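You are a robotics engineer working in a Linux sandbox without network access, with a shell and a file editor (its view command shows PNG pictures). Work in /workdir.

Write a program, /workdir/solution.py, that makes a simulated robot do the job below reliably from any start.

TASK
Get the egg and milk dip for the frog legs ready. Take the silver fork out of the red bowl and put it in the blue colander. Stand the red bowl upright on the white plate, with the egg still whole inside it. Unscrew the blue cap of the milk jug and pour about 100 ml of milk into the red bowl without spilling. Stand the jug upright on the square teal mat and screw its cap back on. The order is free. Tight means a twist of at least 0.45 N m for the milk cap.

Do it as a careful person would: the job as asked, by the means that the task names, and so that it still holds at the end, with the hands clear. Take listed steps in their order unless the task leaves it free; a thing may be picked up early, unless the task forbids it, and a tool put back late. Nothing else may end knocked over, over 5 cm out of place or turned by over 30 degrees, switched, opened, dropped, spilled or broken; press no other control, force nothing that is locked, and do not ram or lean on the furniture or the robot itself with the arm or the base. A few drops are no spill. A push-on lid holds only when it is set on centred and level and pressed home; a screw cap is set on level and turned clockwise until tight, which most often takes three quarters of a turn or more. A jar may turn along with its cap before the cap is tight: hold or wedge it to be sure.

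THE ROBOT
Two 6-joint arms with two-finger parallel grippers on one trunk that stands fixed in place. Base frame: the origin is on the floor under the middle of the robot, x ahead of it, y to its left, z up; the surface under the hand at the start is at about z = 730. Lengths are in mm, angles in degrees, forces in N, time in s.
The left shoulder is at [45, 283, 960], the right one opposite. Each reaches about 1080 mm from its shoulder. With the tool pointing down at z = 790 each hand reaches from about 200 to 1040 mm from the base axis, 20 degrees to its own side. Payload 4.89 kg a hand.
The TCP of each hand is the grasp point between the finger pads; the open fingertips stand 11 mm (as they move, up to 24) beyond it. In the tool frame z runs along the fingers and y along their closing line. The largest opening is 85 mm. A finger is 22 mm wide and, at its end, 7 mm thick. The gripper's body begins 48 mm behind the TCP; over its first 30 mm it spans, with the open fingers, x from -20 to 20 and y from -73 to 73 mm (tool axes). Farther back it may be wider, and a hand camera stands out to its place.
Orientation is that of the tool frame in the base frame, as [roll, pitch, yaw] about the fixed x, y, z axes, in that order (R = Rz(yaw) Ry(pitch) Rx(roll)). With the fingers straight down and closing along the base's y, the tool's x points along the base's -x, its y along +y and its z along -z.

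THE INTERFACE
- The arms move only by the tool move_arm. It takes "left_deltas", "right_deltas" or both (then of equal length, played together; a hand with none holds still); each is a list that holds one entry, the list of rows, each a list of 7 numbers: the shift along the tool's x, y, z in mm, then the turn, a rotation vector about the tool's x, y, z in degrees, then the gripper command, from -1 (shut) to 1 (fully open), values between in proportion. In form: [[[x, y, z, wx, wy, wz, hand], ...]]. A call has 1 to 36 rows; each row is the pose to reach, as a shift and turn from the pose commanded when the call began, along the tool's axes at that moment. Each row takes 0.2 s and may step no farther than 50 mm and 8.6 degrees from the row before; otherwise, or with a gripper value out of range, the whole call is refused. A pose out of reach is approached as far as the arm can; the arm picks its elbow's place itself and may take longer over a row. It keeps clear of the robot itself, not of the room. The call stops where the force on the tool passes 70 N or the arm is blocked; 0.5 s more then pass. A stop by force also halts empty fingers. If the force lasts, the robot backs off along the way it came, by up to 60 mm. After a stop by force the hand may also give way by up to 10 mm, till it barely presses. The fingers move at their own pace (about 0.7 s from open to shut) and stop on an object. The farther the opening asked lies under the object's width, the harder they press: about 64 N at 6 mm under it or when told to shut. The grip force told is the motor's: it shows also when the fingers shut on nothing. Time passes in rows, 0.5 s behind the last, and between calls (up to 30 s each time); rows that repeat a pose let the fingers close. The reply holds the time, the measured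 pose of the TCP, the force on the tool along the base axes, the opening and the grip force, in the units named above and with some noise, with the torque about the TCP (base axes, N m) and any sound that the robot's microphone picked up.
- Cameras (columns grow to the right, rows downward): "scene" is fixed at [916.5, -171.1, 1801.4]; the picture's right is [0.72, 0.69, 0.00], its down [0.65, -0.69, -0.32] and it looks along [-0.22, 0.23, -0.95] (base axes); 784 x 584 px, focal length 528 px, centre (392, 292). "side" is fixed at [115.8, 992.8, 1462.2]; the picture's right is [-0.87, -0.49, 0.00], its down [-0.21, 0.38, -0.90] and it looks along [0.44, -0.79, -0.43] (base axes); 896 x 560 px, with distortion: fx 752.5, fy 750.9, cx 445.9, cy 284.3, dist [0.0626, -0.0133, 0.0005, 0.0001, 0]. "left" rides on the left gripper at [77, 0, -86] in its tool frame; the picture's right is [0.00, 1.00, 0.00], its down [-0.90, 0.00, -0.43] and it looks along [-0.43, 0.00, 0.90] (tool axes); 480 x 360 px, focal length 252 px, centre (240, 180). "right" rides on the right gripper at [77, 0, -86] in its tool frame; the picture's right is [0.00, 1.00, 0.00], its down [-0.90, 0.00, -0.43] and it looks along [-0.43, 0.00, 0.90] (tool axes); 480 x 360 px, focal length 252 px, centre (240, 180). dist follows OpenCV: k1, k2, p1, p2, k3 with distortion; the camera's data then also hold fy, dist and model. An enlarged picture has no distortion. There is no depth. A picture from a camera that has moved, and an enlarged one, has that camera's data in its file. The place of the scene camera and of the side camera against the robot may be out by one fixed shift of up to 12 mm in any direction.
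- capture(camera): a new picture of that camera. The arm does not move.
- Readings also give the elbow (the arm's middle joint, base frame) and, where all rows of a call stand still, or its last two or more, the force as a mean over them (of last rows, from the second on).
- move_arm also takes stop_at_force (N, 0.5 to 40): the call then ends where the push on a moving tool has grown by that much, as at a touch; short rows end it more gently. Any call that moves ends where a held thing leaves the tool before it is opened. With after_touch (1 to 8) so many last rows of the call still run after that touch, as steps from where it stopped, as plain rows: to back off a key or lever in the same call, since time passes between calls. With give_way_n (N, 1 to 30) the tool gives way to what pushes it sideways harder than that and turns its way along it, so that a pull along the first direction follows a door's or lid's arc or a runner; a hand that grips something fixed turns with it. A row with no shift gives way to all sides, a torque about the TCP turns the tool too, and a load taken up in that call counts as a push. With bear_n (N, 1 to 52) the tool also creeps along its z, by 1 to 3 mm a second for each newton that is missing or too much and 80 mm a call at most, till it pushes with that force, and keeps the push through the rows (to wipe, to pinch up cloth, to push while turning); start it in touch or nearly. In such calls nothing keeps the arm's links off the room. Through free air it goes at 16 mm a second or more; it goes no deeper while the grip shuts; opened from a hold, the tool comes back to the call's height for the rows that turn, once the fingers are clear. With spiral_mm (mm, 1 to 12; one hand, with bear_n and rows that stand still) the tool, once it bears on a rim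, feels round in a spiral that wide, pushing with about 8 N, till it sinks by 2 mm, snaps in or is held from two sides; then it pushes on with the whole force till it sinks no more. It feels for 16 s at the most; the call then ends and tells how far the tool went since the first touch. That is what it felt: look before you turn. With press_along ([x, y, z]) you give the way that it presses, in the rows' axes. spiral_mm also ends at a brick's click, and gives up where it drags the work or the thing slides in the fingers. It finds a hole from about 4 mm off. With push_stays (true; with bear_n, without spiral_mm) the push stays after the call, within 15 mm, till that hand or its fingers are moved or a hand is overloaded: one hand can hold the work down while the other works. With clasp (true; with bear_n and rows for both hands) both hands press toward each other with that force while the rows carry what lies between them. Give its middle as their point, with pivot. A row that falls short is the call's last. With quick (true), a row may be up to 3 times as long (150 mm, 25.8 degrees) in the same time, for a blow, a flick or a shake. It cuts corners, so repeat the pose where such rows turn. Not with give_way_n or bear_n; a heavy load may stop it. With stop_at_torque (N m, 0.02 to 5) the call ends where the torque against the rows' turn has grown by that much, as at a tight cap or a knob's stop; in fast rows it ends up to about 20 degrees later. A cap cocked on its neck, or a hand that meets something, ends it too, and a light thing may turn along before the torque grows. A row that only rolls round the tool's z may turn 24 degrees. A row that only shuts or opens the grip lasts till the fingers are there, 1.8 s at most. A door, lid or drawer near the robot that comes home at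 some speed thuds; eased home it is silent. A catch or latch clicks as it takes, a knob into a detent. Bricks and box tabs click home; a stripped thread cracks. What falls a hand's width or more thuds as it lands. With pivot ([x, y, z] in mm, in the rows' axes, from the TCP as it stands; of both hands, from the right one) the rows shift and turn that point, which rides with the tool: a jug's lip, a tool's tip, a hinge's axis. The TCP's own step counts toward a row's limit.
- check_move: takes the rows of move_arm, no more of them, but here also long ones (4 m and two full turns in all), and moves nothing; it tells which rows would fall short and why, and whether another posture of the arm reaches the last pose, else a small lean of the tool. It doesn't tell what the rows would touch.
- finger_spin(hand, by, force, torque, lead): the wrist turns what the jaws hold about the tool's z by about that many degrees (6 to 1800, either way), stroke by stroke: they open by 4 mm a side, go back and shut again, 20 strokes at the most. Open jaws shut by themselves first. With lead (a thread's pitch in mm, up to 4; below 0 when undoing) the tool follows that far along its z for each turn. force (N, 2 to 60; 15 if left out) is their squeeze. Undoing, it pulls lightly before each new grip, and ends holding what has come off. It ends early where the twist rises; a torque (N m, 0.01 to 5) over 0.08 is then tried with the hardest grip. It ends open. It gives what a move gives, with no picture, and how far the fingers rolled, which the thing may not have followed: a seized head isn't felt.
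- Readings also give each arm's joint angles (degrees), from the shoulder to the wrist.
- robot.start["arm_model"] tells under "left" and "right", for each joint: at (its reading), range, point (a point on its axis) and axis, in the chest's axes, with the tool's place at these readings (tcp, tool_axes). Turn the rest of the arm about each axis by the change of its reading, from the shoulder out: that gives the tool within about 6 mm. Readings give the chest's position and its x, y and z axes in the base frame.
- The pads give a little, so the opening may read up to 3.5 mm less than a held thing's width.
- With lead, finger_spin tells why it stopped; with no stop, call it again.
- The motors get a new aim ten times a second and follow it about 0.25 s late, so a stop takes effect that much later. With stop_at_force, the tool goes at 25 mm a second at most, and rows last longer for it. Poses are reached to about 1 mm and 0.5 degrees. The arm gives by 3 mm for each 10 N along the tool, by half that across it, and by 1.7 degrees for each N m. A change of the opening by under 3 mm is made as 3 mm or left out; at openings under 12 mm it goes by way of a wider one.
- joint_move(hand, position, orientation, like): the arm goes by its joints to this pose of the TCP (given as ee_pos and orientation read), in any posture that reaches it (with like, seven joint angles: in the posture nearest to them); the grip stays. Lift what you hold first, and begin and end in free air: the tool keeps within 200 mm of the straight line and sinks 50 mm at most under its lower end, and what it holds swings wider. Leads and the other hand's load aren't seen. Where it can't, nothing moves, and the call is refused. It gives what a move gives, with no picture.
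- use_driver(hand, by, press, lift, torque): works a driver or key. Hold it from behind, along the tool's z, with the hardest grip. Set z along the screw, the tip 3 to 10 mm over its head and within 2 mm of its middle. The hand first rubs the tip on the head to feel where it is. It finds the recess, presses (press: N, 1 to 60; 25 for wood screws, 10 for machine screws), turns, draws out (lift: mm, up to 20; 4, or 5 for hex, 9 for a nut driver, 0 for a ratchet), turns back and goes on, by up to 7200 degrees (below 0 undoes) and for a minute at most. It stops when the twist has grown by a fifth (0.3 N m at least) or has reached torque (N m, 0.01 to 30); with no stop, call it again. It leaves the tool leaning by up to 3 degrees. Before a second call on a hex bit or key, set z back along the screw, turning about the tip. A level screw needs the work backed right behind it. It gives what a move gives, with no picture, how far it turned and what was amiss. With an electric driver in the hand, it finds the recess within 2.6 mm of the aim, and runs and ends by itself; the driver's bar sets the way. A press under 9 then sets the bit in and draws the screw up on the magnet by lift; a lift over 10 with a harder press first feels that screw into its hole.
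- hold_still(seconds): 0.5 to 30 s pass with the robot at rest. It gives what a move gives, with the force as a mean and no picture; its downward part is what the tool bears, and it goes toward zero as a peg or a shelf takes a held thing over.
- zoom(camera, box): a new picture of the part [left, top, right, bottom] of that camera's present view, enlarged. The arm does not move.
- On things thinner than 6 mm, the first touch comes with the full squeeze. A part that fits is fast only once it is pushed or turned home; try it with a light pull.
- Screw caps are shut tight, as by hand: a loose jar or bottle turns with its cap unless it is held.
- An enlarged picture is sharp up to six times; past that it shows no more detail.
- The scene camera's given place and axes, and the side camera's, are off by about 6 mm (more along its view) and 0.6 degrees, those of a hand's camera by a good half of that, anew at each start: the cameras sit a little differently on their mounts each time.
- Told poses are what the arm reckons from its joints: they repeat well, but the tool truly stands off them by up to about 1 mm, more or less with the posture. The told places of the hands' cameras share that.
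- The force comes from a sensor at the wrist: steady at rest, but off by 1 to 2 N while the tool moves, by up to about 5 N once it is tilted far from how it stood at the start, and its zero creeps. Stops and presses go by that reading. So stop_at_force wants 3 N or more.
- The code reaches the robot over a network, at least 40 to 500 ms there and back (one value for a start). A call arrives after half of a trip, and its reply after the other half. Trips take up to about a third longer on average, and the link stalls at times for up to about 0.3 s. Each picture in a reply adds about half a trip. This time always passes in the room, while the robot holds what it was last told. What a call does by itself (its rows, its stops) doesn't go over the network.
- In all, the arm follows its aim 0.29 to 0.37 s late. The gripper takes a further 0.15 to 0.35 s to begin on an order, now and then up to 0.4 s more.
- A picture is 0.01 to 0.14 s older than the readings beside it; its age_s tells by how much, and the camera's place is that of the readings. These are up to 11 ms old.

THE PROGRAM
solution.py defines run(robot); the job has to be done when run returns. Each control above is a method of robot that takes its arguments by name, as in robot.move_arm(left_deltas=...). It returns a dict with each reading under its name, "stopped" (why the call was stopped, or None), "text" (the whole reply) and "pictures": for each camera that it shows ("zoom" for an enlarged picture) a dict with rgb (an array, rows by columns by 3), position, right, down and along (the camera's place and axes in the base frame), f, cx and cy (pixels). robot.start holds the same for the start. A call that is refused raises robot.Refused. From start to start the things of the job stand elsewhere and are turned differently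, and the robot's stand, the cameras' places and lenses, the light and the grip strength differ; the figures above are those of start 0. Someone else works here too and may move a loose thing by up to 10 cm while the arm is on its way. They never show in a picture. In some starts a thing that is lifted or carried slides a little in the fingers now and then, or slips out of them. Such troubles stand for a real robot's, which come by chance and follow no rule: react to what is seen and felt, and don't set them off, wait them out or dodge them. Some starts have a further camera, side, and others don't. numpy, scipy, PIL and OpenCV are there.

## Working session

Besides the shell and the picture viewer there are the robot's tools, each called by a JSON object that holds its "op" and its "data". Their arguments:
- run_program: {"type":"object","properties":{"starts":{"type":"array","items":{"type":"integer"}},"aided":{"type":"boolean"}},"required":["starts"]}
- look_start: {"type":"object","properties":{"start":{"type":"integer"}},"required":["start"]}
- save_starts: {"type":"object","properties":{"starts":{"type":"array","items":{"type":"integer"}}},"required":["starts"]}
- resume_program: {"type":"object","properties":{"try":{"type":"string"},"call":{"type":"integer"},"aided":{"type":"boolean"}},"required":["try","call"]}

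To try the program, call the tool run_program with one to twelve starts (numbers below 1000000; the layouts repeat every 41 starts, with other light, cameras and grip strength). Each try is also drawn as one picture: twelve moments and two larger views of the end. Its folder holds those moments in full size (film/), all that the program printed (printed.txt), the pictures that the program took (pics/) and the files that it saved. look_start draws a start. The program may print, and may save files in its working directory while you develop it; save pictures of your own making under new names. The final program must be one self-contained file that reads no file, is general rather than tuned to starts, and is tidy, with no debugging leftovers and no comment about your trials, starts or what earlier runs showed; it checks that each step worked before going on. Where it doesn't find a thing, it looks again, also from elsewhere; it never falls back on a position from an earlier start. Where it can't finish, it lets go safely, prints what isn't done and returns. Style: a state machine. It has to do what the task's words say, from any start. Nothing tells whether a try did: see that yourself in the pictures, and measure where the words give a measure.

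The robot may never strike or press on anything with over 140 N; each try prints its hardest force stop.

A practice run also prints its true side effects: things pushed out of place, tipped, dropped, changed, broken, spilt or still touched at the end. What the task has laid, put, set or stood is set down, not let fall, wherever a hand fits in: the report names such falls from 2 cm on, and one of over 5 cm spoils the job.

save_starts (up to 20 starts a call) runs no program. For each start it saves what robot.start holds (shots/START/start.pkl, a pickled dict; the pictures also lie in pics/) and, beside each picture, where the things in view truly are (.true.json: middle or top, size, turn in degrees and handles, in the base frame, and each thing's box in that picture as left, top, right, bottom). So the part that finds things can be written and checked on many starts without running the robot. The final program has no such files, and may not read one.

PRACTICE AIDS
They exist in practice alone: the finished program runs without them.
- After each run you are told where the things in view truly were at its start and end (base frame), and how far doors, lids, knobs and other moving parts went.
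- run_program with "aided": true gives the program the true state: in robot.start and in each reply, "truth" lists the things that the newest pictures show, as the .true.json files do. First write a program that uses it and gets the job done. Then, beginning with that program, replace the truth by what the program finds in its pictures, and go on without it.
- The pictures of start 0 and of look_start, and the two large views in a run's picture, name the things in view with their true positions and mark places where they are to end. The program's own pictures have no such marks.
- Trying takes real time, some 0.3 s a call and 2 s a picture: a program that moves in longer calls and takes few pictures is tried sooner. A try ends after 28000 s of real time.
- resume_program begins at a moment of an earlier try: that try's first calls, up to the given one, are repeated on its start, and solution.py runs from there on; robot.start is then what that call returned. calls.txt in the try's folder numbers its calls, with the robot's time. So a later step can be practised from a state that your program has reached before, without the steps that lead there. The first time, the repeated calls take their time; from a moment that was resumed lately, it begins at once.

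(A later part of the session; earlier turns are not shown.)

{"op": "run_program", "data": {"starts": [2,7,8,10,11,12,13,14,15,16,82,123]}}

```text
start 2: the program ran to its end; ended at 613 s after 288 calls; force stops 0; side effects: none; picture: runs/021_start2/film.png
truly, at the start (base frame, mm): fork middle [845.0, -195.0, 877.0], turned 85.0 degrees; colander middle [820.0, 91.0, 780.0], turned -90.0 degrees; red bowl middle [857.0, -220.0, 861.0], turned -90.0 degrees; dinner plate middle [360.0, 152.0, 742.0], turned -74.0 degrees; milk jug middle [856.0, 282.0, 854.0], turned -66.0 degrees; silicone trivet middle [576.0, 60.0, 732.0], turned -17.0 degrees; heat knob middle [585.0, -390.0, 772.0], turned to 0.0 degrees (shut 0.0, open 240.0); cast iron skillet middle [857.0, -179.0, 844.0], turned 73.0 degrees; hot plate middle [770.0, -275.0, 774.0], turned -90.0 degrees
truly, at the end (base frame, mm): fork middle [811.0, 90.0, 763.0], turned -165.0 degrees; colander middle [819.0, 90.0, 780.0], turned -89.0 degrees; red bowl middle [360.0, 152.0, 775.0], turned -47.0 degrees; dinner plate middle [360.0, 152.0, 742.0], turned -74.0 degrees; milk jug middle [573.0, 611.0, 872.0], turned -113.0 degrees; silicone trivet middle [576.0, 59.0, 732.0], turned -17.0 degrees; milk cap middle [573.0, 611.0, 992.0], turned 165.0 degrees; kitchen scale tare button middle [484.0, 565.0, 749.0], slid to -0.0 (shut 0.0, open 2.0); dial middle [510.0, 450.0, 778.0], turned to 0.0 degrees (shut 0.0, open 355.0); kitchen timer middle [510.0, 450.0, 747.0], turned -90.0 degrees; kitchen scale middle [570.0, 620.0, 739.0], turned -90.0 degrees; standing whisk middle [715.0, 584.0, 851.0], turned -90.0 degrees; hot plate plug middle [500.0, -612.0, 812.0],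 turned -180.0 degrees; paper towel roll middle [837.0, 527.0, 880.0], turned -90.0 degrees; egg middle [380.0, 173.0, 762.0], turned -143.0 degrees
truly, parts that move: heat knob turns from 0 (shut) to 240 (open) degrees: 0 at the start, 0 to 0 on the way, 0 at the end; dial turns from 0 (shut) to 355 (open) degrees: 0 at the start, 0 to 0 on the way, 0 at the end; kitchen scale tare button slides from 0 (shut) to 2 (open) mm: -0 at the start, -0 to -0 on the way, -0 at the end
Poured about 94 ml.
The dip is ready.
last level 400.0 tilt 84.0 level 21.4
undo torque [0.0, -0.28, -0.72, -0.83, -0.84, -0.83, -0.85, -0.73, -0.61, -0.43]

start 7: the program ran to its end; ended at 541 s after 267 calls; force stops 0; side effects: none; picture: runs/021_start7/film.png
truly, at the start (base frame, mm): fork middle [844.0, -245.0, 877.0], turned 85.0 degrees; colander middle [820.0, 41.0, 780.0], turned -90.0 degrees; red bowl middle [857.0, -270.0, 861.0], turned -90.0 degrees; dinner plate middle [372.0, -43.0, 742.0], turned 170.0 degrees; milk jug middle [856.0, 232.0, 854.0], turned -66.0 degrees; silicone trivet middle [412.0, 198.0, 732.0], turned -123.0 degrees; milk cap middle [856.0, 232.0, 973.0], turned -66.0 degrees
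truly, at the end (base frame, mm): fork middle [811.0, 40.0, 763.0], turned -166.0 degrees; colander middle [819.0, 40.0, 780.0], turned -90.0 degrees; red bowl middle [371.0, -41.0, 775.0], turned -69.0 degrees; dinner plate middle [372.0, -43.0, 742.0], turned 170.0 degrees; milk jug middle [417.0, 204.0, 858.0], turned -73.0 degrees; silicone trivet middle [412.0, 197.0, 732.0], turned -123.0 degrees; milk cap middle [417.0, 204.0, 977.0], turned -158.0 degrees; hot plate plug middle [500.0, -662.0, 812.0], turned 180.0 degrees; dial middle [510.0, 400.0, 778.0], turned to 0.0 degrees (shut 0.0, open 355.0); kitchen scale tare button middle [484.0, 515.0, 749.0], slid to -0.0 (shut 0.0, open 2.0); tongs middle [285.0, -415.0, 745.0], turned -90.0 degrees
truly, parts that move: dial turns from 0 (shut) to 355 (open) degrees: 0 at the start, 0 to 0 on the way, 0 at the end; kitchen scale tare button slides from 0 (shut) to 2 (open) mm: -0 at the start, -0 to -0 on the way, -0 at the end; heat knob turns from 0 (shut) to 240 (open) degrees: 0 at the start, 0 to 0 on the way, 0 at the end
Poured about 97 ml.
SCREW_ON: the cap came to rest 12 mm off its seat
SCREW_ON: the cap came to rest 12 mm off its seat
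SCREW_ON: the cap came to rest 12 mm off its seat
The dip is ready.

start 8: the program ran to its end; ended at 499 s after 252 calls; force stops 0; side effects: none; picture: runs/021_start8/film.png
truly, at the start (base frame, mm): fork middle [895.0, -345.0, 877.0], turned 85.0 degrees; colander middle [870.0, -59.0, 780.0], turned -90.0 degrees; red bowl middle [907.0, -370.0, 861.0], turned -90.0 degrees; dinner plate middle [474.0, -121.0, 742.0], turned -112.0 degrees; milk jug middle [906.0, 132.0, 854.0], turned -66.0 degrees; silicone trivet middle [709.0, 223.0, 732.0], turned -125.0 degrees; dial middle [560.0, 300.0, 778.0], turned to 0.0 degrees (shut 0.0, open 355.0); milk cap middle [906.0, 132.0, 973.0], turned -66.0 degrees; kitchen timer middle [560.0, 300.0, 747.0], turned -90.0 degrees; standing whisk middle [765.0, 434.0, 851.0], turned -90.0 degrees; kitchen scale tare button middle [534.0, 415.0, 749.0], slid to -0.0 (shut 0.0, open 2.0); paper towel roll middle [887.0, 377.0, 880.0], turned -90.0 degrees
truly, at the end (base frame, mm): fork middle [863.0, -60.0, 761.0], turned -166.0 degrees; colander middle [868.0, -60.0, 780.0], turned -89.0 degrees; red bowl middle [475.0, -120.0, 775.0], turned -94.0 degrees; dinner plate middle [474.0, -121.0, 742.0], turned -112.0 degrees; milk jug middle [716.0, 226.0, 858.0], turned -101.0 degrees; silicone trivet middle [708.0, 223.0, 732.0], turned -124.0 degrees; tongs middle [335.0, -515.0, 745.0], turned -90.0 degrees
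truly, parts that move: dial turns from 0 (shut) to 355 (open) degrees: 0 at the start, 0 to 0 on the way, 0 at the end; kitchen scale tare button slides from 0 (shut) to 2 (open) mm: -0 at the start, -0 to -0 on the way, -0 at the end; heat knob turns from 0 (shut) to 240 (open) degrees: 0 at the start, 0 to 0 on the way, 0 at the end
Poured about 100 ml.
The dip is ready.

start 10: the program ran to its end; ended at 542 s after 244 calls; force stops 0; side effects: none; picture: runs/021_start10/film.png
truly, at the start (base frame, mm): fork middle [844.0, -145.0, 877.0], turned 85.0 degrees; colander middle [820.0, 141.0, 780.0], turned -90.0 degrees; red bowl middle [857.0, -170.0, 861.0], turned -90.0 degrees; dinner plate middle [439.0, 30.0, 742.0], turned 87.0 degrees; milk jug middle [856.0, 332.0, 854.0], turned -66.0 degrees; silicone trivet middle [608.0, 228.0, 732.0], turned -76.0 degrees
truly, at the end (base frame, mm): fork middle [813.0, 140.0, 761.0], turned -165.0 degrees; colander middle [818.0, 140.0, 780.0], turned -89.0 degrees; red bowl middle [439.0, 32.0, 775.0], turned -84.0 degrees; dinner plate middle [439.0, 30.0, 742.0], turned 87.0 degrees; milk jug middle [628.0, 233.0, 858.0], turned -101.0 degrees; silicone trivet middle [608.0, 228.0, 732.0], turned -76.0 degrees; hot plate plug middle [500.0, -562.0, 812.0], turned 180.0 degrees; dial middle [510.0, 500.0, 778.0], turned to 0.0 degrees (shut 0.0, open 355.0); milk cap middle [628.0, 233.0, 977.0], turned 178.0 degrees; kitchen timer middle [510.0, 500.0, 747.0], turned -90.0 degrees; kitchen scale tare button middle [484.0, 615.0, 749.0], slid to -0.0 (shut 0.0, open 2.0)
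truly, parts that move: dial turns from 0 (shut) to 355 (open) degrees: 0 at the start, 0 to 0 on the way, 0 at the end; kitchen scale tare button slides from 0 (shut) to 2 (open) mm: -0 at the start, -0 to -0 on the way, -0 at the end; heat knob turns from 0 (shut) to 240 (open) degrees: 0 at the start, 0 to 0 on the way, 0 at the end
Poured about 94 ml.
The dip is ready.

start 11: the program ran to its end; ended at 506 s after 240 calls; force stops 0; side effects: none; picture: runs/021_start11/film.png
truly, at the start (base frame, mm): fork middle [845.0, -245.0, 877.0], turned 85.0 degrees; colander middle [820.0, 41.0, 780.0], turned -90.0 degrees; red bowl middle [857.0, -270.0, 861.0], turned -90.0 degrees; dinner plate middle [376.0, -131.0, 742.0], turned 89.0 degrees; milk jug middle [856.0, 232.0, 854.0], turned -66.0 degrees; silicone trivet middle [426.0, 235.0, 732.0], turned 132.0 degrees; milk cap middle [856.0, 232.0, 973.0], turned -66.0 degrees
truly, at the end (base frame, mm): fork middle [813.0, 43.0, 761.0], turned -166.0 degrees; colander middle [819.0, 41.0, 780.0], turned -90.0 degrees; red bowl middle [376.0, -130.0, 775.0], turned -89.0 degrees; dinner plate middle [376.0, -131.0, 742.0], turned 89.0 degrees; milk jug middle [429.0, 232.0, 858.0], turned -71.0 degrees; silicone trivet middle [426.0, 235.0, 732.0], turned 132.0 degrees; milk cap middle [429.0, 232.0, 977.0], turned -166.0 degrees; hot plate plug middle [500.0, -662.0, 812.0], turned -180.0 degrees; dial middle [510.0, 400.0, 778.0], turned to 0.0 degrees (shut 0.0, open 355.0); kitchen scale tare button middle [484.0, 515.0, 749.0], slid to -0.0 (shut 0.0, open 2.0); tongs middle [285.0, -415.0, 745.0], turned -90.0 degrees
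truly, parts that move: dial turns from 0 (shut) to 355 (open) degrees: 0 at the start, 0 to 0 on the way, 0 at the end; kitchen scale tare button slides from 0 (shut) to 2 (open) mm: -0 at the start, -0 to -0 on the way, -0 at the end; heat knob turns from 0 (shut) to 240 (open) degrees: 0 at the start, 0 to 0 on the way, 0 at the end
Poured about 96 ml.
The dip is ready.

start 12: the program ran to its end; ended at 516 s after 249 calls; force stops 0; side effects: none; picture: runs/021_start12/film.png
truly, at the start (base frame, mm): fork middle [895.0, -245.0, 877.0], turned 85.0 degrees; colander middle [870.0, 41.0, 780.0], turned -90.0 degrees; red bowl middle [907.0, -270.0, 861.0], turned -90.0 degrees; dinner plate middle [497.0, 95.0, 742.0], turned -68.0 degrees; milk jug middle [906.0, 232.0, 854.0], turned -66.0 degrees; silicone trivet middle [425.0, 308.0, 732.0], turned -177.0 degrees
truly, at the end (base frame, mm): fork middle [857.0, 37.0, 763.0], turned -165.0 degrees; colander middle [871.0, 39.0, 780.0], turned -88.0 degrees; red bowl middle [497.0, 95.0, 775.0], turned -89.0 degrees; dinner plate middle [497.0, 95.0, 742.0], turned -68.0 degrees; milk jug middle [439.0, 314.0, 858.0], turned -73.0 degrees; silicone trivet middle [426.0, 307.0, 732.0], turned -177.0 degrees; milk cap middle [439.0, 314.0, 977.0], turned -166.0 degrees; hot plate plug middle [550.0, -662.0, 812.0], turned -180.0 degrees; tongs middle [335.0, -415.0, 745.0], turned -90.0 degrees
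truly, parts that move: dial turns from 0 (shut) to 355 (open) degrees: 0 at the start, 0 to 0 on the way, 0 at the end; kitchen scale tare button slides from 0 (shut) to 2 (open) mm: -0 at the start, -0 to -0 on the way, -0 at the end; heat knob turns from 0 (shut) to 240 (open) degrees: 0 at the start, 0 to 0 on the way, 0 at the end
Poured about 98 ml.
The dip is ready.

start 13: the program ran to its end; ended at 525 s after 279 calls; force stops 0; side effects: none; picture: runs/021_start13/film.png
truly, at the start (base frame, mm): fork middle [895.0, -245.0, 877.0], turned 85.0 degrees; colander middle [870.0, 41.0, 780.0], turned -90.0 degrees; red bowl middle [907.0, -270.0, 861.0], turned -90.0 degrees; dinner plate middle [369.0, -60.0, 742.0], turned -3.0 degrees; milk jug middle [906.0, 232.0, 854.0], turned -66.0 degrees; silicone trivet middle [511.0, 136.0, 732.0], turned -37.0 degrees; dial middle [560.0, 400.0, 778.0], turned to 0.0 degrees (shut 0.0, open 355.0); milk cap middle [906.0, 232.0, 973.0], turned -66.0 degrees; kitchen timer middle [560.0, 400.0, 747.0], turned -90.0 degrees; standing whisk middle [765.0, 534.0, 851.0], turned -90.0 degrees
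truly, at the end (base frame, mm): fork middle [863.0, 41.0, 762.0], turned -164.0 degrees; colander middle [869.0, 40.0, 780.0], turned -89.0 degrees; red bowl middle [368.0, -59.0, 775.0], turned -69.0 degrees; dinner plate middle [369.0, -60.0, 742.0], turned -3.0 degrees; milk jug middle [526.0, 142.0, 858.0], turned -101.0 degrees; silicone trivet middle [511.0, 136.0, 732.0], turned -37.0 degrees; hot plate plug middle [550.0, -662.0, 812.0], turned -180.0 degrees; tongs middle [335.0, -415.0, 745.0], turned -90.0 degrees
truly, parts that move: dial turns from 0 (shut) to 355 (open) degrees: 0 at the start, 0 to 0 on the way, 0 at the end; kitchen scale tare button slides from 0 (shut) to 2 (open) mm: -0 at the start, -0 to -0 on the way, -0 at the end; heat knob turns from 0 (shut) to 240 (open) degrees: 0 at the start, 0 to 0 on the way, 0 at the end
STAND_JUG: the milk jug slipped out of the fingers
Poured about 106 ml.
The dip is ready.

start 14: the program ran to its end; ended at 491 s after 252 calls; force stops 0; side effects: none; picture: runs/021_start14/film.png
truly, at the start (base frame, mm): fork middle [894.0, -345.0, 877.0], turned 85.0 degrees; colander middle [870.0, -59.0, 780.0], turned -90.0 degrees; red bowl middle [907.0, -370.0, 861.0], turned -90.0 degrees; dinner plate middle [493.0, -281.0, 742.0], turned 91.0 degrees; milk jug middle [906.0, 132.0, 854.0], turned -66.0 degrees; silicone trivet middle [534.0, -67.0, 732.0], turned 67.0 degrees
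truly, at the end (base frame, mm): fork middle [862.0, -58.0, 761.0], turned -165.0 degrees; colander middle [868.0, -59.0, 780.0], turned -89.0 degrees; red bowl middle [494.0, -280.0, 775.0], turned -93.0 degrees; dinner plate middle [493.0, -281.0, 742.0], turned 91.0 degrees; milk jug middle [532.0, -68.0, 858.0], turned -116.0 degrees; silicone trivet middle [534.0, -67.0, 732.0], turned 67.0 degrees; tongs middle [335.0, -515.0, 745.0], turned -90.0 degrees
truly, parts that move: dial turns from 0 (shut) to 355 (open) degrees: 0 at the start, 0 to 0 on the way, 0 at the end; heat knob turns from 0 (shut) to 240 (open) degrees: 0 at the start, 0 to 0 on the way, 0 at the end
Poured about 106 ml.
The dip is ready.

start 15: the program ran to its end; ended at 500 s after 240 calls; force stops 0; side effects: none; picture: runs/021_start15/film.png
truly, at the start (base frame, mm): fork middle [945.0, -245.0, 877.0], turned 85.0 degrees; colander middle [920.0, 41.0, 780.0], turned -90.0 degrees; red bowl middle [957.0, -270.0, 861.0], turned -90.0 degrees; dinner plate middle [562.0, -64.0, 742.0], turned 0.0 degrees; milk jug middle [956.0, 232.0, 854.0], turned -66.0 degrees; silicone trivet middle [412.0, 141.0, 732.0], turned 5.0 degrees
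truly, at the end (base frame, mm): fork middle [913.0, 41.0, 761.0], turned -165.0 degrees; colander middle [919.0, 41.0, 780.0], turned -88.0 degrees; red bowl middle [562.0, -63.0, 775.0], turned -89.0 degrees; dinner plate middle [562.0, -64.0, 742.0], turned 0.0 degrees; milk jug middle [419.0, 137.0, 858.0], turned -82.0 degrees; silicone trivet middle [412.0, 141.0, 732.0], turned 5.0 degrees; milk cap middle [419.0, 137.0, 977.0], turned -172.0 degrees; tongs middle [385.0, -415.0, 745.0], turned -90.0 degrees
truly, parts that move: dial turns from 0 (shut) to 355 (open) degrees: 0 at the start, 0 to 0 on the way, 0 at the end; kitchen scale tare button slides from 0 (shut) to 2 (open) mm: -0 at the start, -0 to -0 on the way, -0 at the end; heat knob turns from 0 (shut) to 240 (open) degrees: 0 at the start, 0 to 0 on the way, 0 at the end
Poured about 96 ml.
The dip is ready.

start 16: the program ran to its end; ended at 477 s after 242 calls; force stops 0; side effects: none; picture: runs/021_start16/film.png
truly, at the start (base frame, mm): fork middle [844.0, -245.0, 877.0], turned 85.0 degrees; colander middle [820.0, 41.0, 780.0], turned -90.0 degrees; red bowl middle [857.0, -270.0, 861.0], turned -90.0 degrees; dinner plate middle [474.0, -348.0, 742.0], turned -2.0 degrees; milk jug middle [856.0, 232.0, 854.0], turned -66.0 degrees; silicone trivet middle [373.0, 155.0, 732.0], turned 98.0 degrees; milk cap middle [856.0, 232.0, 973.0], turned -66.0 degrees
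truly, at the end (base frame, mm): fork middle [810.0, 41.0, 763.0], turned -165.0 degrees; colander middle [819.0, 40.0, 780.0], turned -90.0 degrees; red bowl middle [474.0, -348.0, 775.0], turned -89.0 degrees; dinner plate middle [474.0, -348.0, 742.0], turned -2.0 degrees; milk jug middle [374.0, 153.0, 858.0], turned -71.0 degrees; silicone trivet middle [372.0, 155.0, 732.0], turned 98.0 degrees; hot plate plug middle [500.0, -662.0, 812.0], turned 180.0 degrees; milk cap middle [374.0, 153.0, 977.0], turned -165.0 degrees; dial middle [510.0, 400.0, 778.0], turned to 0.0 degrees (shut 0.0, open 355.0); kitchen scale tare button middle [484.0, 515.0, 749.0], slid to -0.0 (shut 0.0, open 2.0); tongs middle [285.0, -415.0, 745.0], turned -90.0 degrees
truly, parts that move: dial turns from 0 (shut) to 355 (open) degrees: 0 at the start, 0 to 0 on the way, 0 at the end; kitchen scale tare button slides from 0 (shut) to 2 (open) mm: -0 at the start, -0 to -0 on the way, -0 at the end; heat knob turns from 0 (shut) to 240 (open) degrees: 0 at the start, 0 to 0 on the way, 0 at the end
Poured about 98 ml.
The dip is ready.

start 82: the program ran to its end; ended at 705 s after 292 calls; force stops 0; side effects: none; picture: runs/021_start82/film.png
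truly, at the start (base frame, mm): fork middle [844.0, -195.0, 877.0], turned 85.0 degrees; colander middle [820.0, 91.0, 780.0], turned -90.0 degrees; red bowl middle [857.0, -220.0, 861.0], turned -90.0 degrees; dinner plate middle [461.0, -262.0, 742.0], turned -167.0 degrees; milk jug middle [856.0, 282.0, 854.0], turned -66.0 degrees; silicone trivet middle [578.0, 98.0, 732.0], turned 120.0 degrees; milk cap middle [856.0, 282.0, 973.0], turned -66.0 degrees; dial middle [510.0, 450.0, 778.0], turned to 0.0 degrees (shut 0.0, open 355.0)
truly, at the end (base frame, mm): fork middle [810.0, 89.0, 763.0], turned -165.0 degrees; colander middle [818.0, 90.0, 780.0], turned -89.0 degrees; red bowl middle [461.0, -262.0, 775.0], turned -86.0 degrees; dinner plate middle [461.0, -262.0, 742.0], turned -167.0 degrees; milk jug middle [574.0, 611.0, 872.0], turned -111.0 degrees; silicone trivet middle [578.0, 97.0, 732.0], turned 120.0 degrees; milk cap middle [573.0, 611.0, 992.0], turned 44.0 degrees; kitchen scale tare button middle [484.0, 565.0, 749.0], slid to -0.0 (shut 0.0, open 2.0); dial middle [510.0, 450.0, 778.0], turned to 0.0 degrees (shut 0.0, open 355.0); kitchen timer middle [510.0, 450.0, 747.0], turned -90.0 degrees; kitchen scale middle [570.0, 620.0, 739.0], turned -90.0 degrees; standing whisk middle [715.0, 584.0, 851.0], turned -90.0 degrees; hot plate plug middle [500.0, -612.0, 812.0], turned 180.0 degrees; paper towel roll middle [838.0, 527.0, 880.0], turned -90.0 degrees
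truly, parts that move: dial turns from 0 (shut) to 355 (open) degrees: 0 at the start, 0 to 0 on the way, 0 at the end; kitchen scale tare button slides from 0 (shut) to 2 (open) mm: -0 at the start, -0 to -0 on the way, -0 at the end; heat knob turns from 0 (shut) to 240 (open) degrees: 0 at the start, 0 to 0 on the way, 0 at the end
Poured about 96 ml.
The dip is ready.
last level 455.0 tilt 86.2 level 21.6
undo torque [0.02, -0.3, -0.61, -0.77, -0.79, -0.81, -0.81, -0.74, -0.59, -0.38]

start 123: the program ran to its end; ended at 586 s after 294 calls; force stops 0; side effects: none; picture: runs/021_start123/film.png
truly, at the start (base frame, mm): fork middle [844.0, -195.0, 877.0], turned 85.0 degrees; colander middle [820.0, 91.0, 780.0], turned -90.0 degrees; red bowl middle [857.0, -220.0, 861.0], turned -90.0 degrees; dinner plate middle [461.0, -262.0, 742.0], turned -167.0 degrees; milk jug middle [856.0, 282.0, 854.0], turned -66.0 degrees; silicone trivet middle [578.0, 98.0, 732.0], turned 120.0 degrees; milk cap middle [856.0, 282.0, 973.0], turned -66.0 degrees
truly, at the end (base frame, mm): fork middle [806.0, 88.0, 763.0], turned -166.0 degrees; colander middle [819.0, 90.0, 780.0], turned -89.0 degrees; red bowl middle [461.0, -262.0, 775.0], turned -87.0 degrees; dinner plate middle [461.0, -262.0, 742.0], turned -167.0 degrees; milk jug middle [574.0, 612.0, 872.0], turned -115.0 degrees; silicone trivet middle [578.0, 98.0, 732.0], turned 120.0 degrees; milk cap middle [574.0, 612.0, 992.0], turned 14.0 degrees; kitchen scale tare button middle [484.0, 565.0, 749.0], slid to -0.0 (shut 0.0, open 2.0); dial middle [510.0, 450.0, 778.0], turned to 0.0 degrees (shut 0.0, open 355.0); kitchen timer middle [510.0, 450.0, 747.0], turned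 -90.0 degrees; kitchen scale middle [570.0, 620.0, 739.0], turned -90.0 degrees; standing whisk middle [715.0, 584.0, 851.0], turned -90.0 degrees; hot plate plug middle [500.0, -612.0, 812.0], turned 180.0 degrees; paper towel roll middle [838.0, 527.0, 880.0], turned -90.0 degrees
truly, parts that move: dial turns from 0 (shut) to 355 (open) degrees: 0 at the start, 0 to 0 on the way, 0 at the end; kitchen scale tare button slides from 0 (shut) to 2 (open) mm: -0 at the start, -0 to -0 on the way, -0 at the end; heat knob turns from 0 (shut) to 240 (open) degrees: 0 at the start, 0 to 0 on the way, 0 at the end
Poured about 94 ml.
The dip is ready.
last level 374.1 tilt 86.5 level 21.4
undo torque [0.0, -0.28, -0.65, -0.81, -0.83, -0.83, -0.83, -0.76, -0.6, -0.42]
```

```bash
cd /workdir/runs; grep -H "MOVED\|None" 021*/seen.txt | cut -c1-150; grep -H "fingers" 021*/seen.txt | grep -v "\[0. 0.\]"; grep -oh "|| .*" 021*/log.txt | sed 's/[0-9.-]\+/N/g' | sort | uniq -c | sort -rn | head -20
```

```text
021_start10/seen.txt:141 scene red bowl [438.7, 32.8, 734.5] -> None 
021_start10/seen.txt:217 left jug's mouth [609.3, 227.0, 734.0] -> [619.6, 238.3, 733.2] MOVED 15
021_start12/seen.txt:222 left jug's mouth [426.2, 304.7, 734.0] -> [432.2, 318.8, 734.0] MOVED 15
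021_start123/seen.txt:9 left teal mat [582.4, 112.6, 730.0] -> [573.8, 101.3, 730.0] MOVED 14
021_start123/seen.txt:28 scene teal mat [578.4, 98.6, 730.0] -> [582.6, 112.6, 730.0] MOVED 15
021_start123/seen.txt:31 right white plate [468.7, -247.0, 730.0] -> [463.2, -263.4, 730.0] MOVED 17
021_start123/seen.txt:46 scene white plate [461.1, -261.7, 730.0] -> [468.5, -246.9, 730.0] MOVED 16
021_start123/seen.txt:49 left jug's cap [859.7, 295.7, 730.0] -> [856.8, 282.4, 730.0] MOVED 14
021_start123/seen.txt:52 right red bowl [862.8, -204.1, 820.8] -> [856.9, -219.8, 823.1] MOVED 17
021_start123/seen.txt:77 right blue colander [823.0, 107.5, 730.0] -> [819.5, 91.8, 730.0] MOVED 16
021_start13/seen.txt:9 left teal mat [517.7, 143.3, 730.0] -> [509.2, 132.7, 730.0] MOVED 14
021_start13/seen.txt:31 right white plate [376.7, -52.9, 730.0] -> [366.3, -63.7, 730.0] MOVED 15
021_start13/seen.txt:252 left jug's mouth [509.9, 136.5, 734.0] -> [523.1, 148.6, 732.5] MOVED 18
021_start14/seen.txt:9 left teal mat [543.7, -45.8, 730.0] -> [534.7, -60.0, 730.0] MOVED 17
021_start14/seen.txt:28 scene teal mat [533.3, -65.9, 730.0] -> [543.9, -45.8, 730.0] MOVED 23
021_start14/seen.txt:31 right white plate [502.6, -258.7, 730.0] -> [492.9, -278.5, 730.0] MOVED 22
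021_start14/seen.txt:46 scene white plate [492.4, -280.5, 730.0] -> [502.2, -258.6, 730.0] MOVED 24
021_start14/seen.txt:50 right red bowl [911.9, -351.0, 824.3] -> [906.0, -370.2, 822.7] MOVED 20
021_start14/seen.txt:75 right blue colander [875.6, -39.3, 730.0] -> [868.3, -59.0, 730.0] MOVED 21
021_start14/seen.txt:104 left jug's cap [914.3, 148.4, 730.0] -> [906.0, 131.8, 730.0] MOVED 19
021_start15/seen.txt:9 left teal mat [425.7, 145.8, 730.0] -> [411.7, 141.5, 730.0] MOVED 15
021_start15/seen.txt:28 scene teal mat [412.0, 141.7, 730.0] -> [425.9, 145.9, 730.0] MOVED 15
021_start15/seen.txt:31 right white plate [573.3, -57.3, 730.0] -> [560.8, -66.1, 730.0] MOVED 15
021_start15/seen.txt:46 scene white plate [562.1, -63.8, 730.0] -> [573.0, -57.2, 730.0] MOVED 13
021_start2/seen.txt:31 right white plate [356.3, 144.8, 730.0] -> [357.0, 156.9, 730.0] MOVED 12
021_start7/seen.txt:9 left teal mat [410.8, 219.1, 730.0] -> [410.1, 195.9, 730.0] MOVED 23
021_start7/seen.txt:28 scene teal mat [411.9, 197.9, 730.0] -> [411.1, 218.9, 730.0] MOVED 21
021_start7/seen.txt:31 right white plate [373.6, -23.1, 730.0] -> [370.2, -46.3, 730.0] MOVED 23
021_start7/seen.txt:46 scene white plate [372.1, -43.2, 730.0] -> [373.4, -23.0, 730.0] MOVED 20
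021_start7/seen.txt:49 right red bowl [854.0, -244.1, 838.6] -> [857.1, -270.5, 823.5] MOVED 27
021_start7/seen.txt:74 right blue colander [820.6, 65.2, 730.0] -> [819.5, 40.4, 730.0] MOVED 25
021_start7/seen.txt:102 left jug's cap [856.7, 254.2, 730.0] -> [856.2, 231.5, 730.0] MOVED 23
021_start8/seen.txt:141 scene red bowl [474.7, -119.8, 734.5] -> None 
021_start82/seen.txt:9 left teal mat [571.2, 89.9, 730.0] -> [577.2, 101.5, 730.0] MOVED 13
     24 || fingers rolled: N || strokes: N
```

```bash
cd /workdir/runs; ../dev/sh out 3 0.5 021_start{2,82,123}/scale.png; grep -n "left the tool" -B3 021_start13/log.txt | cut -c1-200; echo; grep "mouth" 021_start7/seen.txt; grep -n "screw_on" 021_start7/log.txt | grep "feel\|spin" | cut -c1-210; echo; for s in 10 12 14; do grep "take<hold_jug\|lower<set_jug_down<return\|let_go<set_jug_down<return" 021_start$s/log.txt | sed 's/move_arm  play//' | cut -c1-160; grep "mouth" 021_start$s/seen.txt; done
```

```text
109-109 t225.1 move_arm  play<follow<go<take_jug<run<run left p[898, 232, 1048] w42.9 g49.6 F[-1.2, 0.3, -4.2] M[-0.04, -0.2, -0.05]
110-110 t225.1 zoom scene zoom<glance<_glance2<was_moved<stand_jug<run
111-111 t227.1 move_arm  play<follow<go<stand_jug<run<run left p[898, 232, 1049] w42.9 g49.8 F[-1.0, 0.2, -4.2] M[-0.02, -0.19, -0.04]
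112:112 t229.4 move_arm  play<follow<stand_jug<run<run<<module> left p[740, 234, 1048] w12.5 g2.0 F[-0.6, 0.1, -0.6] M[0.0, -0.12, -0.02] STOP stopped in row 9 (left hand): the held thing left the too

139 left jug's mouth [412.5, 197.4, 733.0] -> [408.1, 197.5, 730.0] 
219 left jug's mouth [412.3, 198.9, 734.0] -> [415.1, 207.0, 732.7] 
222 left jug's mouth [415.1, 207.0, 732.7] -> [415.0, 207.1, 733.2] 
227 left jug's mouth [415.0, 207.1, 733.2] -> [413.6, 207.4, 730.0] 
234 left jug's mouth [413.6, 207.4, 730.0] -> [413.6, 207.4, 730.0] 
241 left jug's mouth [413.6, 207.4, 730.0] -> [413.7, 207.5, 730.0] 
248 left jug's mouth [413.7, 207.5, 730.0] -> [413.8, 207.6, 730.0] 
231:231 t448.4 move_arm  play<feel<lower<screw_on<run<run left p[414, 207, 996] w42.4 g52.4 F[-0.2, 0.3, -0.4] M[-0.03, -0.07, -0.02] STOP stopped in row 11 (left hand): the force on the tool changed by as much
238:238 t460.7 move_arm  play<feel<lower<screw_on<run<run left p[415, 207, 997] w42.4 g51.7 F[0.4, -0.9, 0.2] M[0.14, 0.05, -0.01] STOP stopped in row 11 (left hand): the force on the tool changed by as much as
245:245 t472.9 move_arm  play<feel<lower<screw_on<run<run left p[415, 206, 996] w42.4 g52.3 F[0.4, -0.6, 0.2] M[0.1, 0.04, -0.01] STOP stopped in row 11 (left hand): the force on the tool changed by as much as 
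252:252 t485.9 move_arm  play<feel<lower<screw_on<run<run left p[415, 207, 988] w42.4 g52.1 F[0.9, -0.2, 1.8] M[-0.03, 0.04, 0.01] STOP stopped in row 15 (left hand): the force on the tool changed by as much as
253:253 t516.7 finger_spin  spin<screw_on<run<run<<module><_run_code left p[413, 205, 987] w62.0 g0.0 F[0.2, 0.2, 0.2] M[-0.03, 0.01, -0.02] STOP the twist at the wrist rose to the torque asked for fingers roll

128 t293.5 <grip<take<hold_jug<run<run right p[568, 192, 919] w15.6 g58.5 F[0.2, 0.9, -0.7] M[-0.14, -0.09, -0.24]
210 t444.3 <follow<go<lower<set_jug_down<return_jug right p[568, 194, 947] w15.6 g58.4 F[-0.5, 1.7, -2.7] M[-0.23, 0.0, -0.22]
211 t448.4 <feel<lower<set_jug_down<return_jug<run right p[568, 193, 918] w15.6 g58.8 F[0.0, 1.7, -2.4] M[-0.2, 0.01, -0.18] STOP stopped in row 16 (right hand)
212 t450.3 <grip<let_go<set_jug_down<return_jug<run right p[568, 193, 918] w47.6 g0.0 F[0.2, 1.6, -1.1] M[-0.09, -0.07, -0.18]
223 t470.8 <grip<take<hold_jug<run<run right p[580, 202, 918] w15.6 g59.0 F[-0.5, 2.1, -0.8] M[-0.13, -0.09, -0.21]
139 left jug's mouth [609.1, 227.1, 733.6] -> [607.4, 227.8, 733.4] 
217 left jug's mouth [609.3, 227.0, 734.0] -> [619.6, 238.3, 733.2] MOVED 15
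220 left jug's mouth [619.6, 238.3, 733.2] -> [619.5, 238.3, 733.5] 
225 left jug's mouth [619.5, 238.3, 733.5] -> [619.6, 238.0, 733.5] 
129 t282.0 <grip<take<hold_jug<run<run right p[405, 257, 920] w15.5 g56.0 F[-0.2, -0.6, 0.6] M[-0.01, 0.24, 0.27]
215 t425.4 <follow<go<lower<set_jug_down<return_jug right p[406, 258, 948] w15.5 g55.8 F[1.1, -0.5, -2.6] M[-0.12, 0.19, 0.19]
216 t429.5 <feel<lower<set_jug_down<return_jug<run right p[406, 257, 919] w15.5 g55.6 F[1.4, -0.7, -1.2] M[-0.09, 0.2, 0.23] STOP stopped in row 17 (right hand)
217 t431.6 <grip<let_go<set_jug_down<return_jug<run right p[406, 257, 919] w46.8 g0.1 F[1.3, -0.7, 0.1] M[0.06, 0.15, 0.22]
228 t450.5 <grip<take<hold_jug<run<run right p[413, 269, 919] w15.5 g55.2 F[0.8, -0.5, 0.4] M[0.05, 0.14, 0.24]
140 left jug's mouth [428.4, 305.5, 734.3] -> [426.3, 305.2, 734.0] 
222 left jug's mouth [426.2, 304.7, 734.0] -> [432.2, 318.8, 734.0] MOVED 15
225 left jug's mouth [432.2, 318.8, 734.0] -> [432.2, 318.8, 734.0] 
230 left jug's mouth [432.2, 318.8, 734.0] -> [434.6, 317.7, 733.9] 
130 t263.1 <grip<take<hold_jug<run<run right p[484, -88, 919] w15.5 g63.6 F[-2.5, 0.1, 0.1] M[-0.08, -0.23, -0.11]
218 t404.9 <follow<go<lower<set_jug_down<return_jug right p[485, -87, 947] w15.5 g63.4 F[-2.4, -0.3, -2.2] M[-0.08, -0.14, -0.11]
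219 t408.6 <feel<lower<set_jug_down<return_jug<run right p[484, -87, 919] w15.5 g63.1 F[-2.1, -0.3, -2.0] M[-0.09, -0.08, -0.09] STOP stopped in row 15 (right h
220 t410.5 <grip<let_go<set_jug_down<return_jug<run right p[484, -87, 919] w47.5 g0.0 F[-2.7, -1.0, 0.2] M[0.01, -0.25, -0.05]
231 t428.9 <grip<take<hold_jug<run<run right p[484, -84, 919] w15.5 g64.0 F[-2.3, -1.0, -0.4] M[-0.04, -0.29, -0.12]
141 left jug's mouth [533.8, -66.3, 733.7] -> [531.9, -64.7, 733.9] 
225 left jug's mouth [533.1, -65.5, 734.0] -> [533.1, -63.6, 733.8] 
228 left jug's mouth [533.1, -63.6, 733.8] -> [533.0, -63.5, 734.0] 
233 left jug's mouth [533.0, -63.5, 734.0] -> [532.1, -61.8, 734.0] 
```

View /workdir/v/out.png

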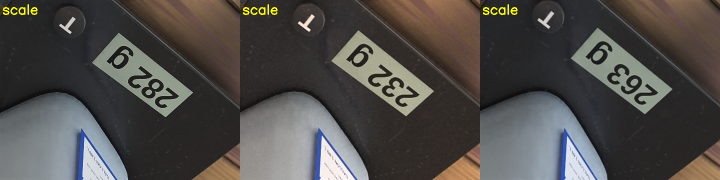

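```bash
cd /workdir/dev; wc -l src/*.py; cat src/10_head.py src/20_view.py
```

```text
  104 src/10_head.py
   95 src/20_view.py
  147 src/30_shapes.py
   86 src/40_parts.py
  298 src/50_arm.py
  131 src/60_cell.py
  500 src/70_job.py
 1361 total
"""Egg and milk dip: bowl onto the plate, fork into the colander, milk into the bowl.

A state machine for the two-armed robot. Lengths are in mm and angles in degrees.
Things are found by fitting their known shapes to the pictures; the milk is
measured by its level on the bowl's wall.
"""
import math
from collections import Counter
from contextlib import suppress
from dataclasses import dataclass
from enum import Enum, auto

import cv2
import numpy as np
from scipy.optimize import least_squares
from scipy.spatial.transform import Rotation

TABLE = 730.0
UP = np.array([0.0, 0.0, 1.0])


# ---------------------------------------------------------------- geometry

def unit(v):
    v = np.asarray(v, float)
    return v / np.linalg.norm(v, axis=-1, keepdims=True)


def heading(degrees):
    """Level unit vector (or vectors) at that bearing."""
    a = np.radians(degrees)
    return np.stack([np.cos(a), np.sin(a), np.zeros_like(a)], -1)


def bearing(v):
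    return math.degrees(math.atan2(v[1], v[0]))


def wrap(degrees):
    return (degrees + 180.0) % 360.0 - 180.0


def swings(step, most):
    """0, then ever wider angles to either side."""
    return np.array(sorted(np.arange(-most, most + step / 2, step), key=abs))


def apart(a, b):
    """Distance of two points as seen from above."""
    return math.hypot(a[0] - b[0], a[1] - b[1])


def at_height(p, z):
    return np.array([p[0], p[1], z], float)


def turn(axis, degrees):
    return Rotation.from_rotvec(unit(axis) * math.radians(degrees)).as_matrix()


def tool(yaw, pitch=90.0, roll=0.0):
    """Tool axes: fingers along the bearing yaw, pitch below level; at roll 0 the camera is underneath."""
    return turn(UP, yaw) @ turn([0, 1, 0], pitch - 90) @ np.diag([-1.0, 1, -1]) @ turn(UP, roll)


@dataclass
class Pose:
    p: np.ndarray
    R: np.ndarray

    def __matmul__(self, other):
        if isinstance(other, Pose):
            return Pose(self.p + self.R @ other.p, self.R @ other.R)
        return self.p + np.asarray(other, float) @ self.R.T

    @property
    def yaw(self):
        return bearing(self.R[:, 0])

    def inverse(self):
        return Pose(-self.R.T @ self.p, self.R.T)

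    def moved(self, shift):
        return Pose(self.p + shift, self.R)

    def back(self, distance):
        return self.moved(-distance * self.R[:, 2])

    def toward(self, other, t):
        w = Rotation.from_matrix(self.R.T @ other.R).as_rotvec()
        return Pose(self.p + t * (other.p - self.p), self.R @ Rotation.from_rotvec(t * w).as_matrix())

    def gap(self, other):
        """Distance and angle to another pose."""
        return np.linalg.norm(other.p - self.p), math.degrees(Rotation.from_matrix(self.R.T @ other.R).magnitude())


SAME = Pose(np.zeros(3), np.eye(3))


def slanted(point, yaw, tilt=0.0):
    """A pose whose x points along that bearing and rises by tilt."""
    return Pose(point, turn(UP, yaw) @ turn([0, 1, 0], -tilt))


# ---------------------------------------------------------------- pictures

class View:
    """A picture with its camera."""

    def __init__(self, picture):
        self.rgb = np.asarray(picture["rgb"], np.float32)
        self.height, self.width = self.rgb.shape[:2]
        self.f = float(picture["f"])
        self.centre = np.array([picture["cx"], picture["cy"]], float) - 0.5
        u, _, vt = np.linalg.svd(np.column_stack([picture["right"], picture["down"], picture["along"]]))
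        self.pose = Pose(np.array(picture["position"], float), u @ vt)
        self.maps = {}

    def project(self, points):
        local = (np.asarray(points, float) - self.pose.p) @ self.pose.R
        return self.centre + self.f * local[..., :2] / np.maximum(local[..., 2:], 1.0)

    def on_plane(self, pixels, z):
        """Where the rays through these pixels meet the level plane at height z."""
        xy = (np.asarray(pixels, float) - self.centre) / self.f
        rays = np.concatenate([xy, np.ones_like(xy[..., :1])], -1) @ self.pose.R.T
        return self.pose.p + rays * (z - self.pose.p[2]) / np.minimum(rays[..., 2:], -1e-6)

    def scale(self, point):
        """Pixels per mm at that point."""
        return self.f / max((point - self.pose.p) @ self.pose.R[:, 2], 1.0)

    def shows(self, pixels, margin=0):
        return ((pixels >= margin) & (pixels <= np.array([self.width, self.height]) - 1 - margin)).all(-1)

    def map(self, colour):
        """How much each pixel has of that colour."""
        if colour not in self.maps:
            self.maps[colour] = colour(cv2.GaussianBlur(self.rgb, (0, 0), 0.8)).astype(np.float32)
        return self.maps[colour]

    def sample(self, colour, pixels):
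        flat = np.clip(pixels, -9, 9999).astype(np.float32).reshape(-1, pixels.shape[-2], 2)
        values = cv2.remap(self.map(colour), flat, None, cv2.INTER_LINEAR, borderMode=cv2.BORDER_REPLICATE)
        return values.reshape(pixels.shape[:-1] + values.shape[2:])

    def from_above(self, colour, grid):
        """That colour's map at a grid of points in the room, and where the picture covers the grid."""
        pixels = self.project(grid).astype(np.float32)
        return cv2.remap(self.map(colour), pixels, None, cv2.INTER_LINEAR), self.shows(pixels)


def shares(rgb):
    return np.moveaxis(rgb / (rgb.sum(-1, keepdims=True) + 25), -1, 0)


def red(rgb):
    excess = rgb[..., 0] - rgb[..., 1:].max(-1)
    return np.clip(np.minimum((excess / (rgb.sum(-1) + 25) - 0.1) / 0.22, excess / 100), 0, 1)


def blue(rgb):
    r, _, b = shares(rgb)
    return np.clip((b - r - 0.02) / 0.22, 0, 1)


def deep_blue(rgb):
    _, g, b = shares(rgb)
    return np.clip((b - g - 0.06) / 0.3, 0, 1)


def teal(rgb):
    r, g, b = shares(rgb)
    return np.clip((g - np.maximum(r, b - 0.06) - 0.01) / 0.12, 0, 1)


def white(rgb):
    r, _, b = shares(rgb)
    least = rgb.min(-1)
    return np.clip((least / max(np.percentile(least, 99), 1) - 0.4) / 0.5, 0, 1) * np.clip((0.1 + r - b) / 0.04, 0, 1)


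def dark(rgb):
    grey = cv2.morphologyEx(rgb.mean(-1), cv2.MORPH_OPEN, np.ones((5, 5)))
    return np.clip(1.4 - 1.5 * grey / max(np.percentile(grey, 95), 1), 0, 1)


def milky(rgb):
    return np.clip(rgb[..., 1] / (rgb[..., 0] + 10), 0, 1)


def plain(rgb):
    return rgb / 255


def level_grid(low, high, z, step):
    x, y = np.meshgrid(np.arange(low[0], high[0], step), np.arange(low[1], high[1], step), indexing="ij")
    return np.stack([x, y, np.full_like(x, z)], -1)
```

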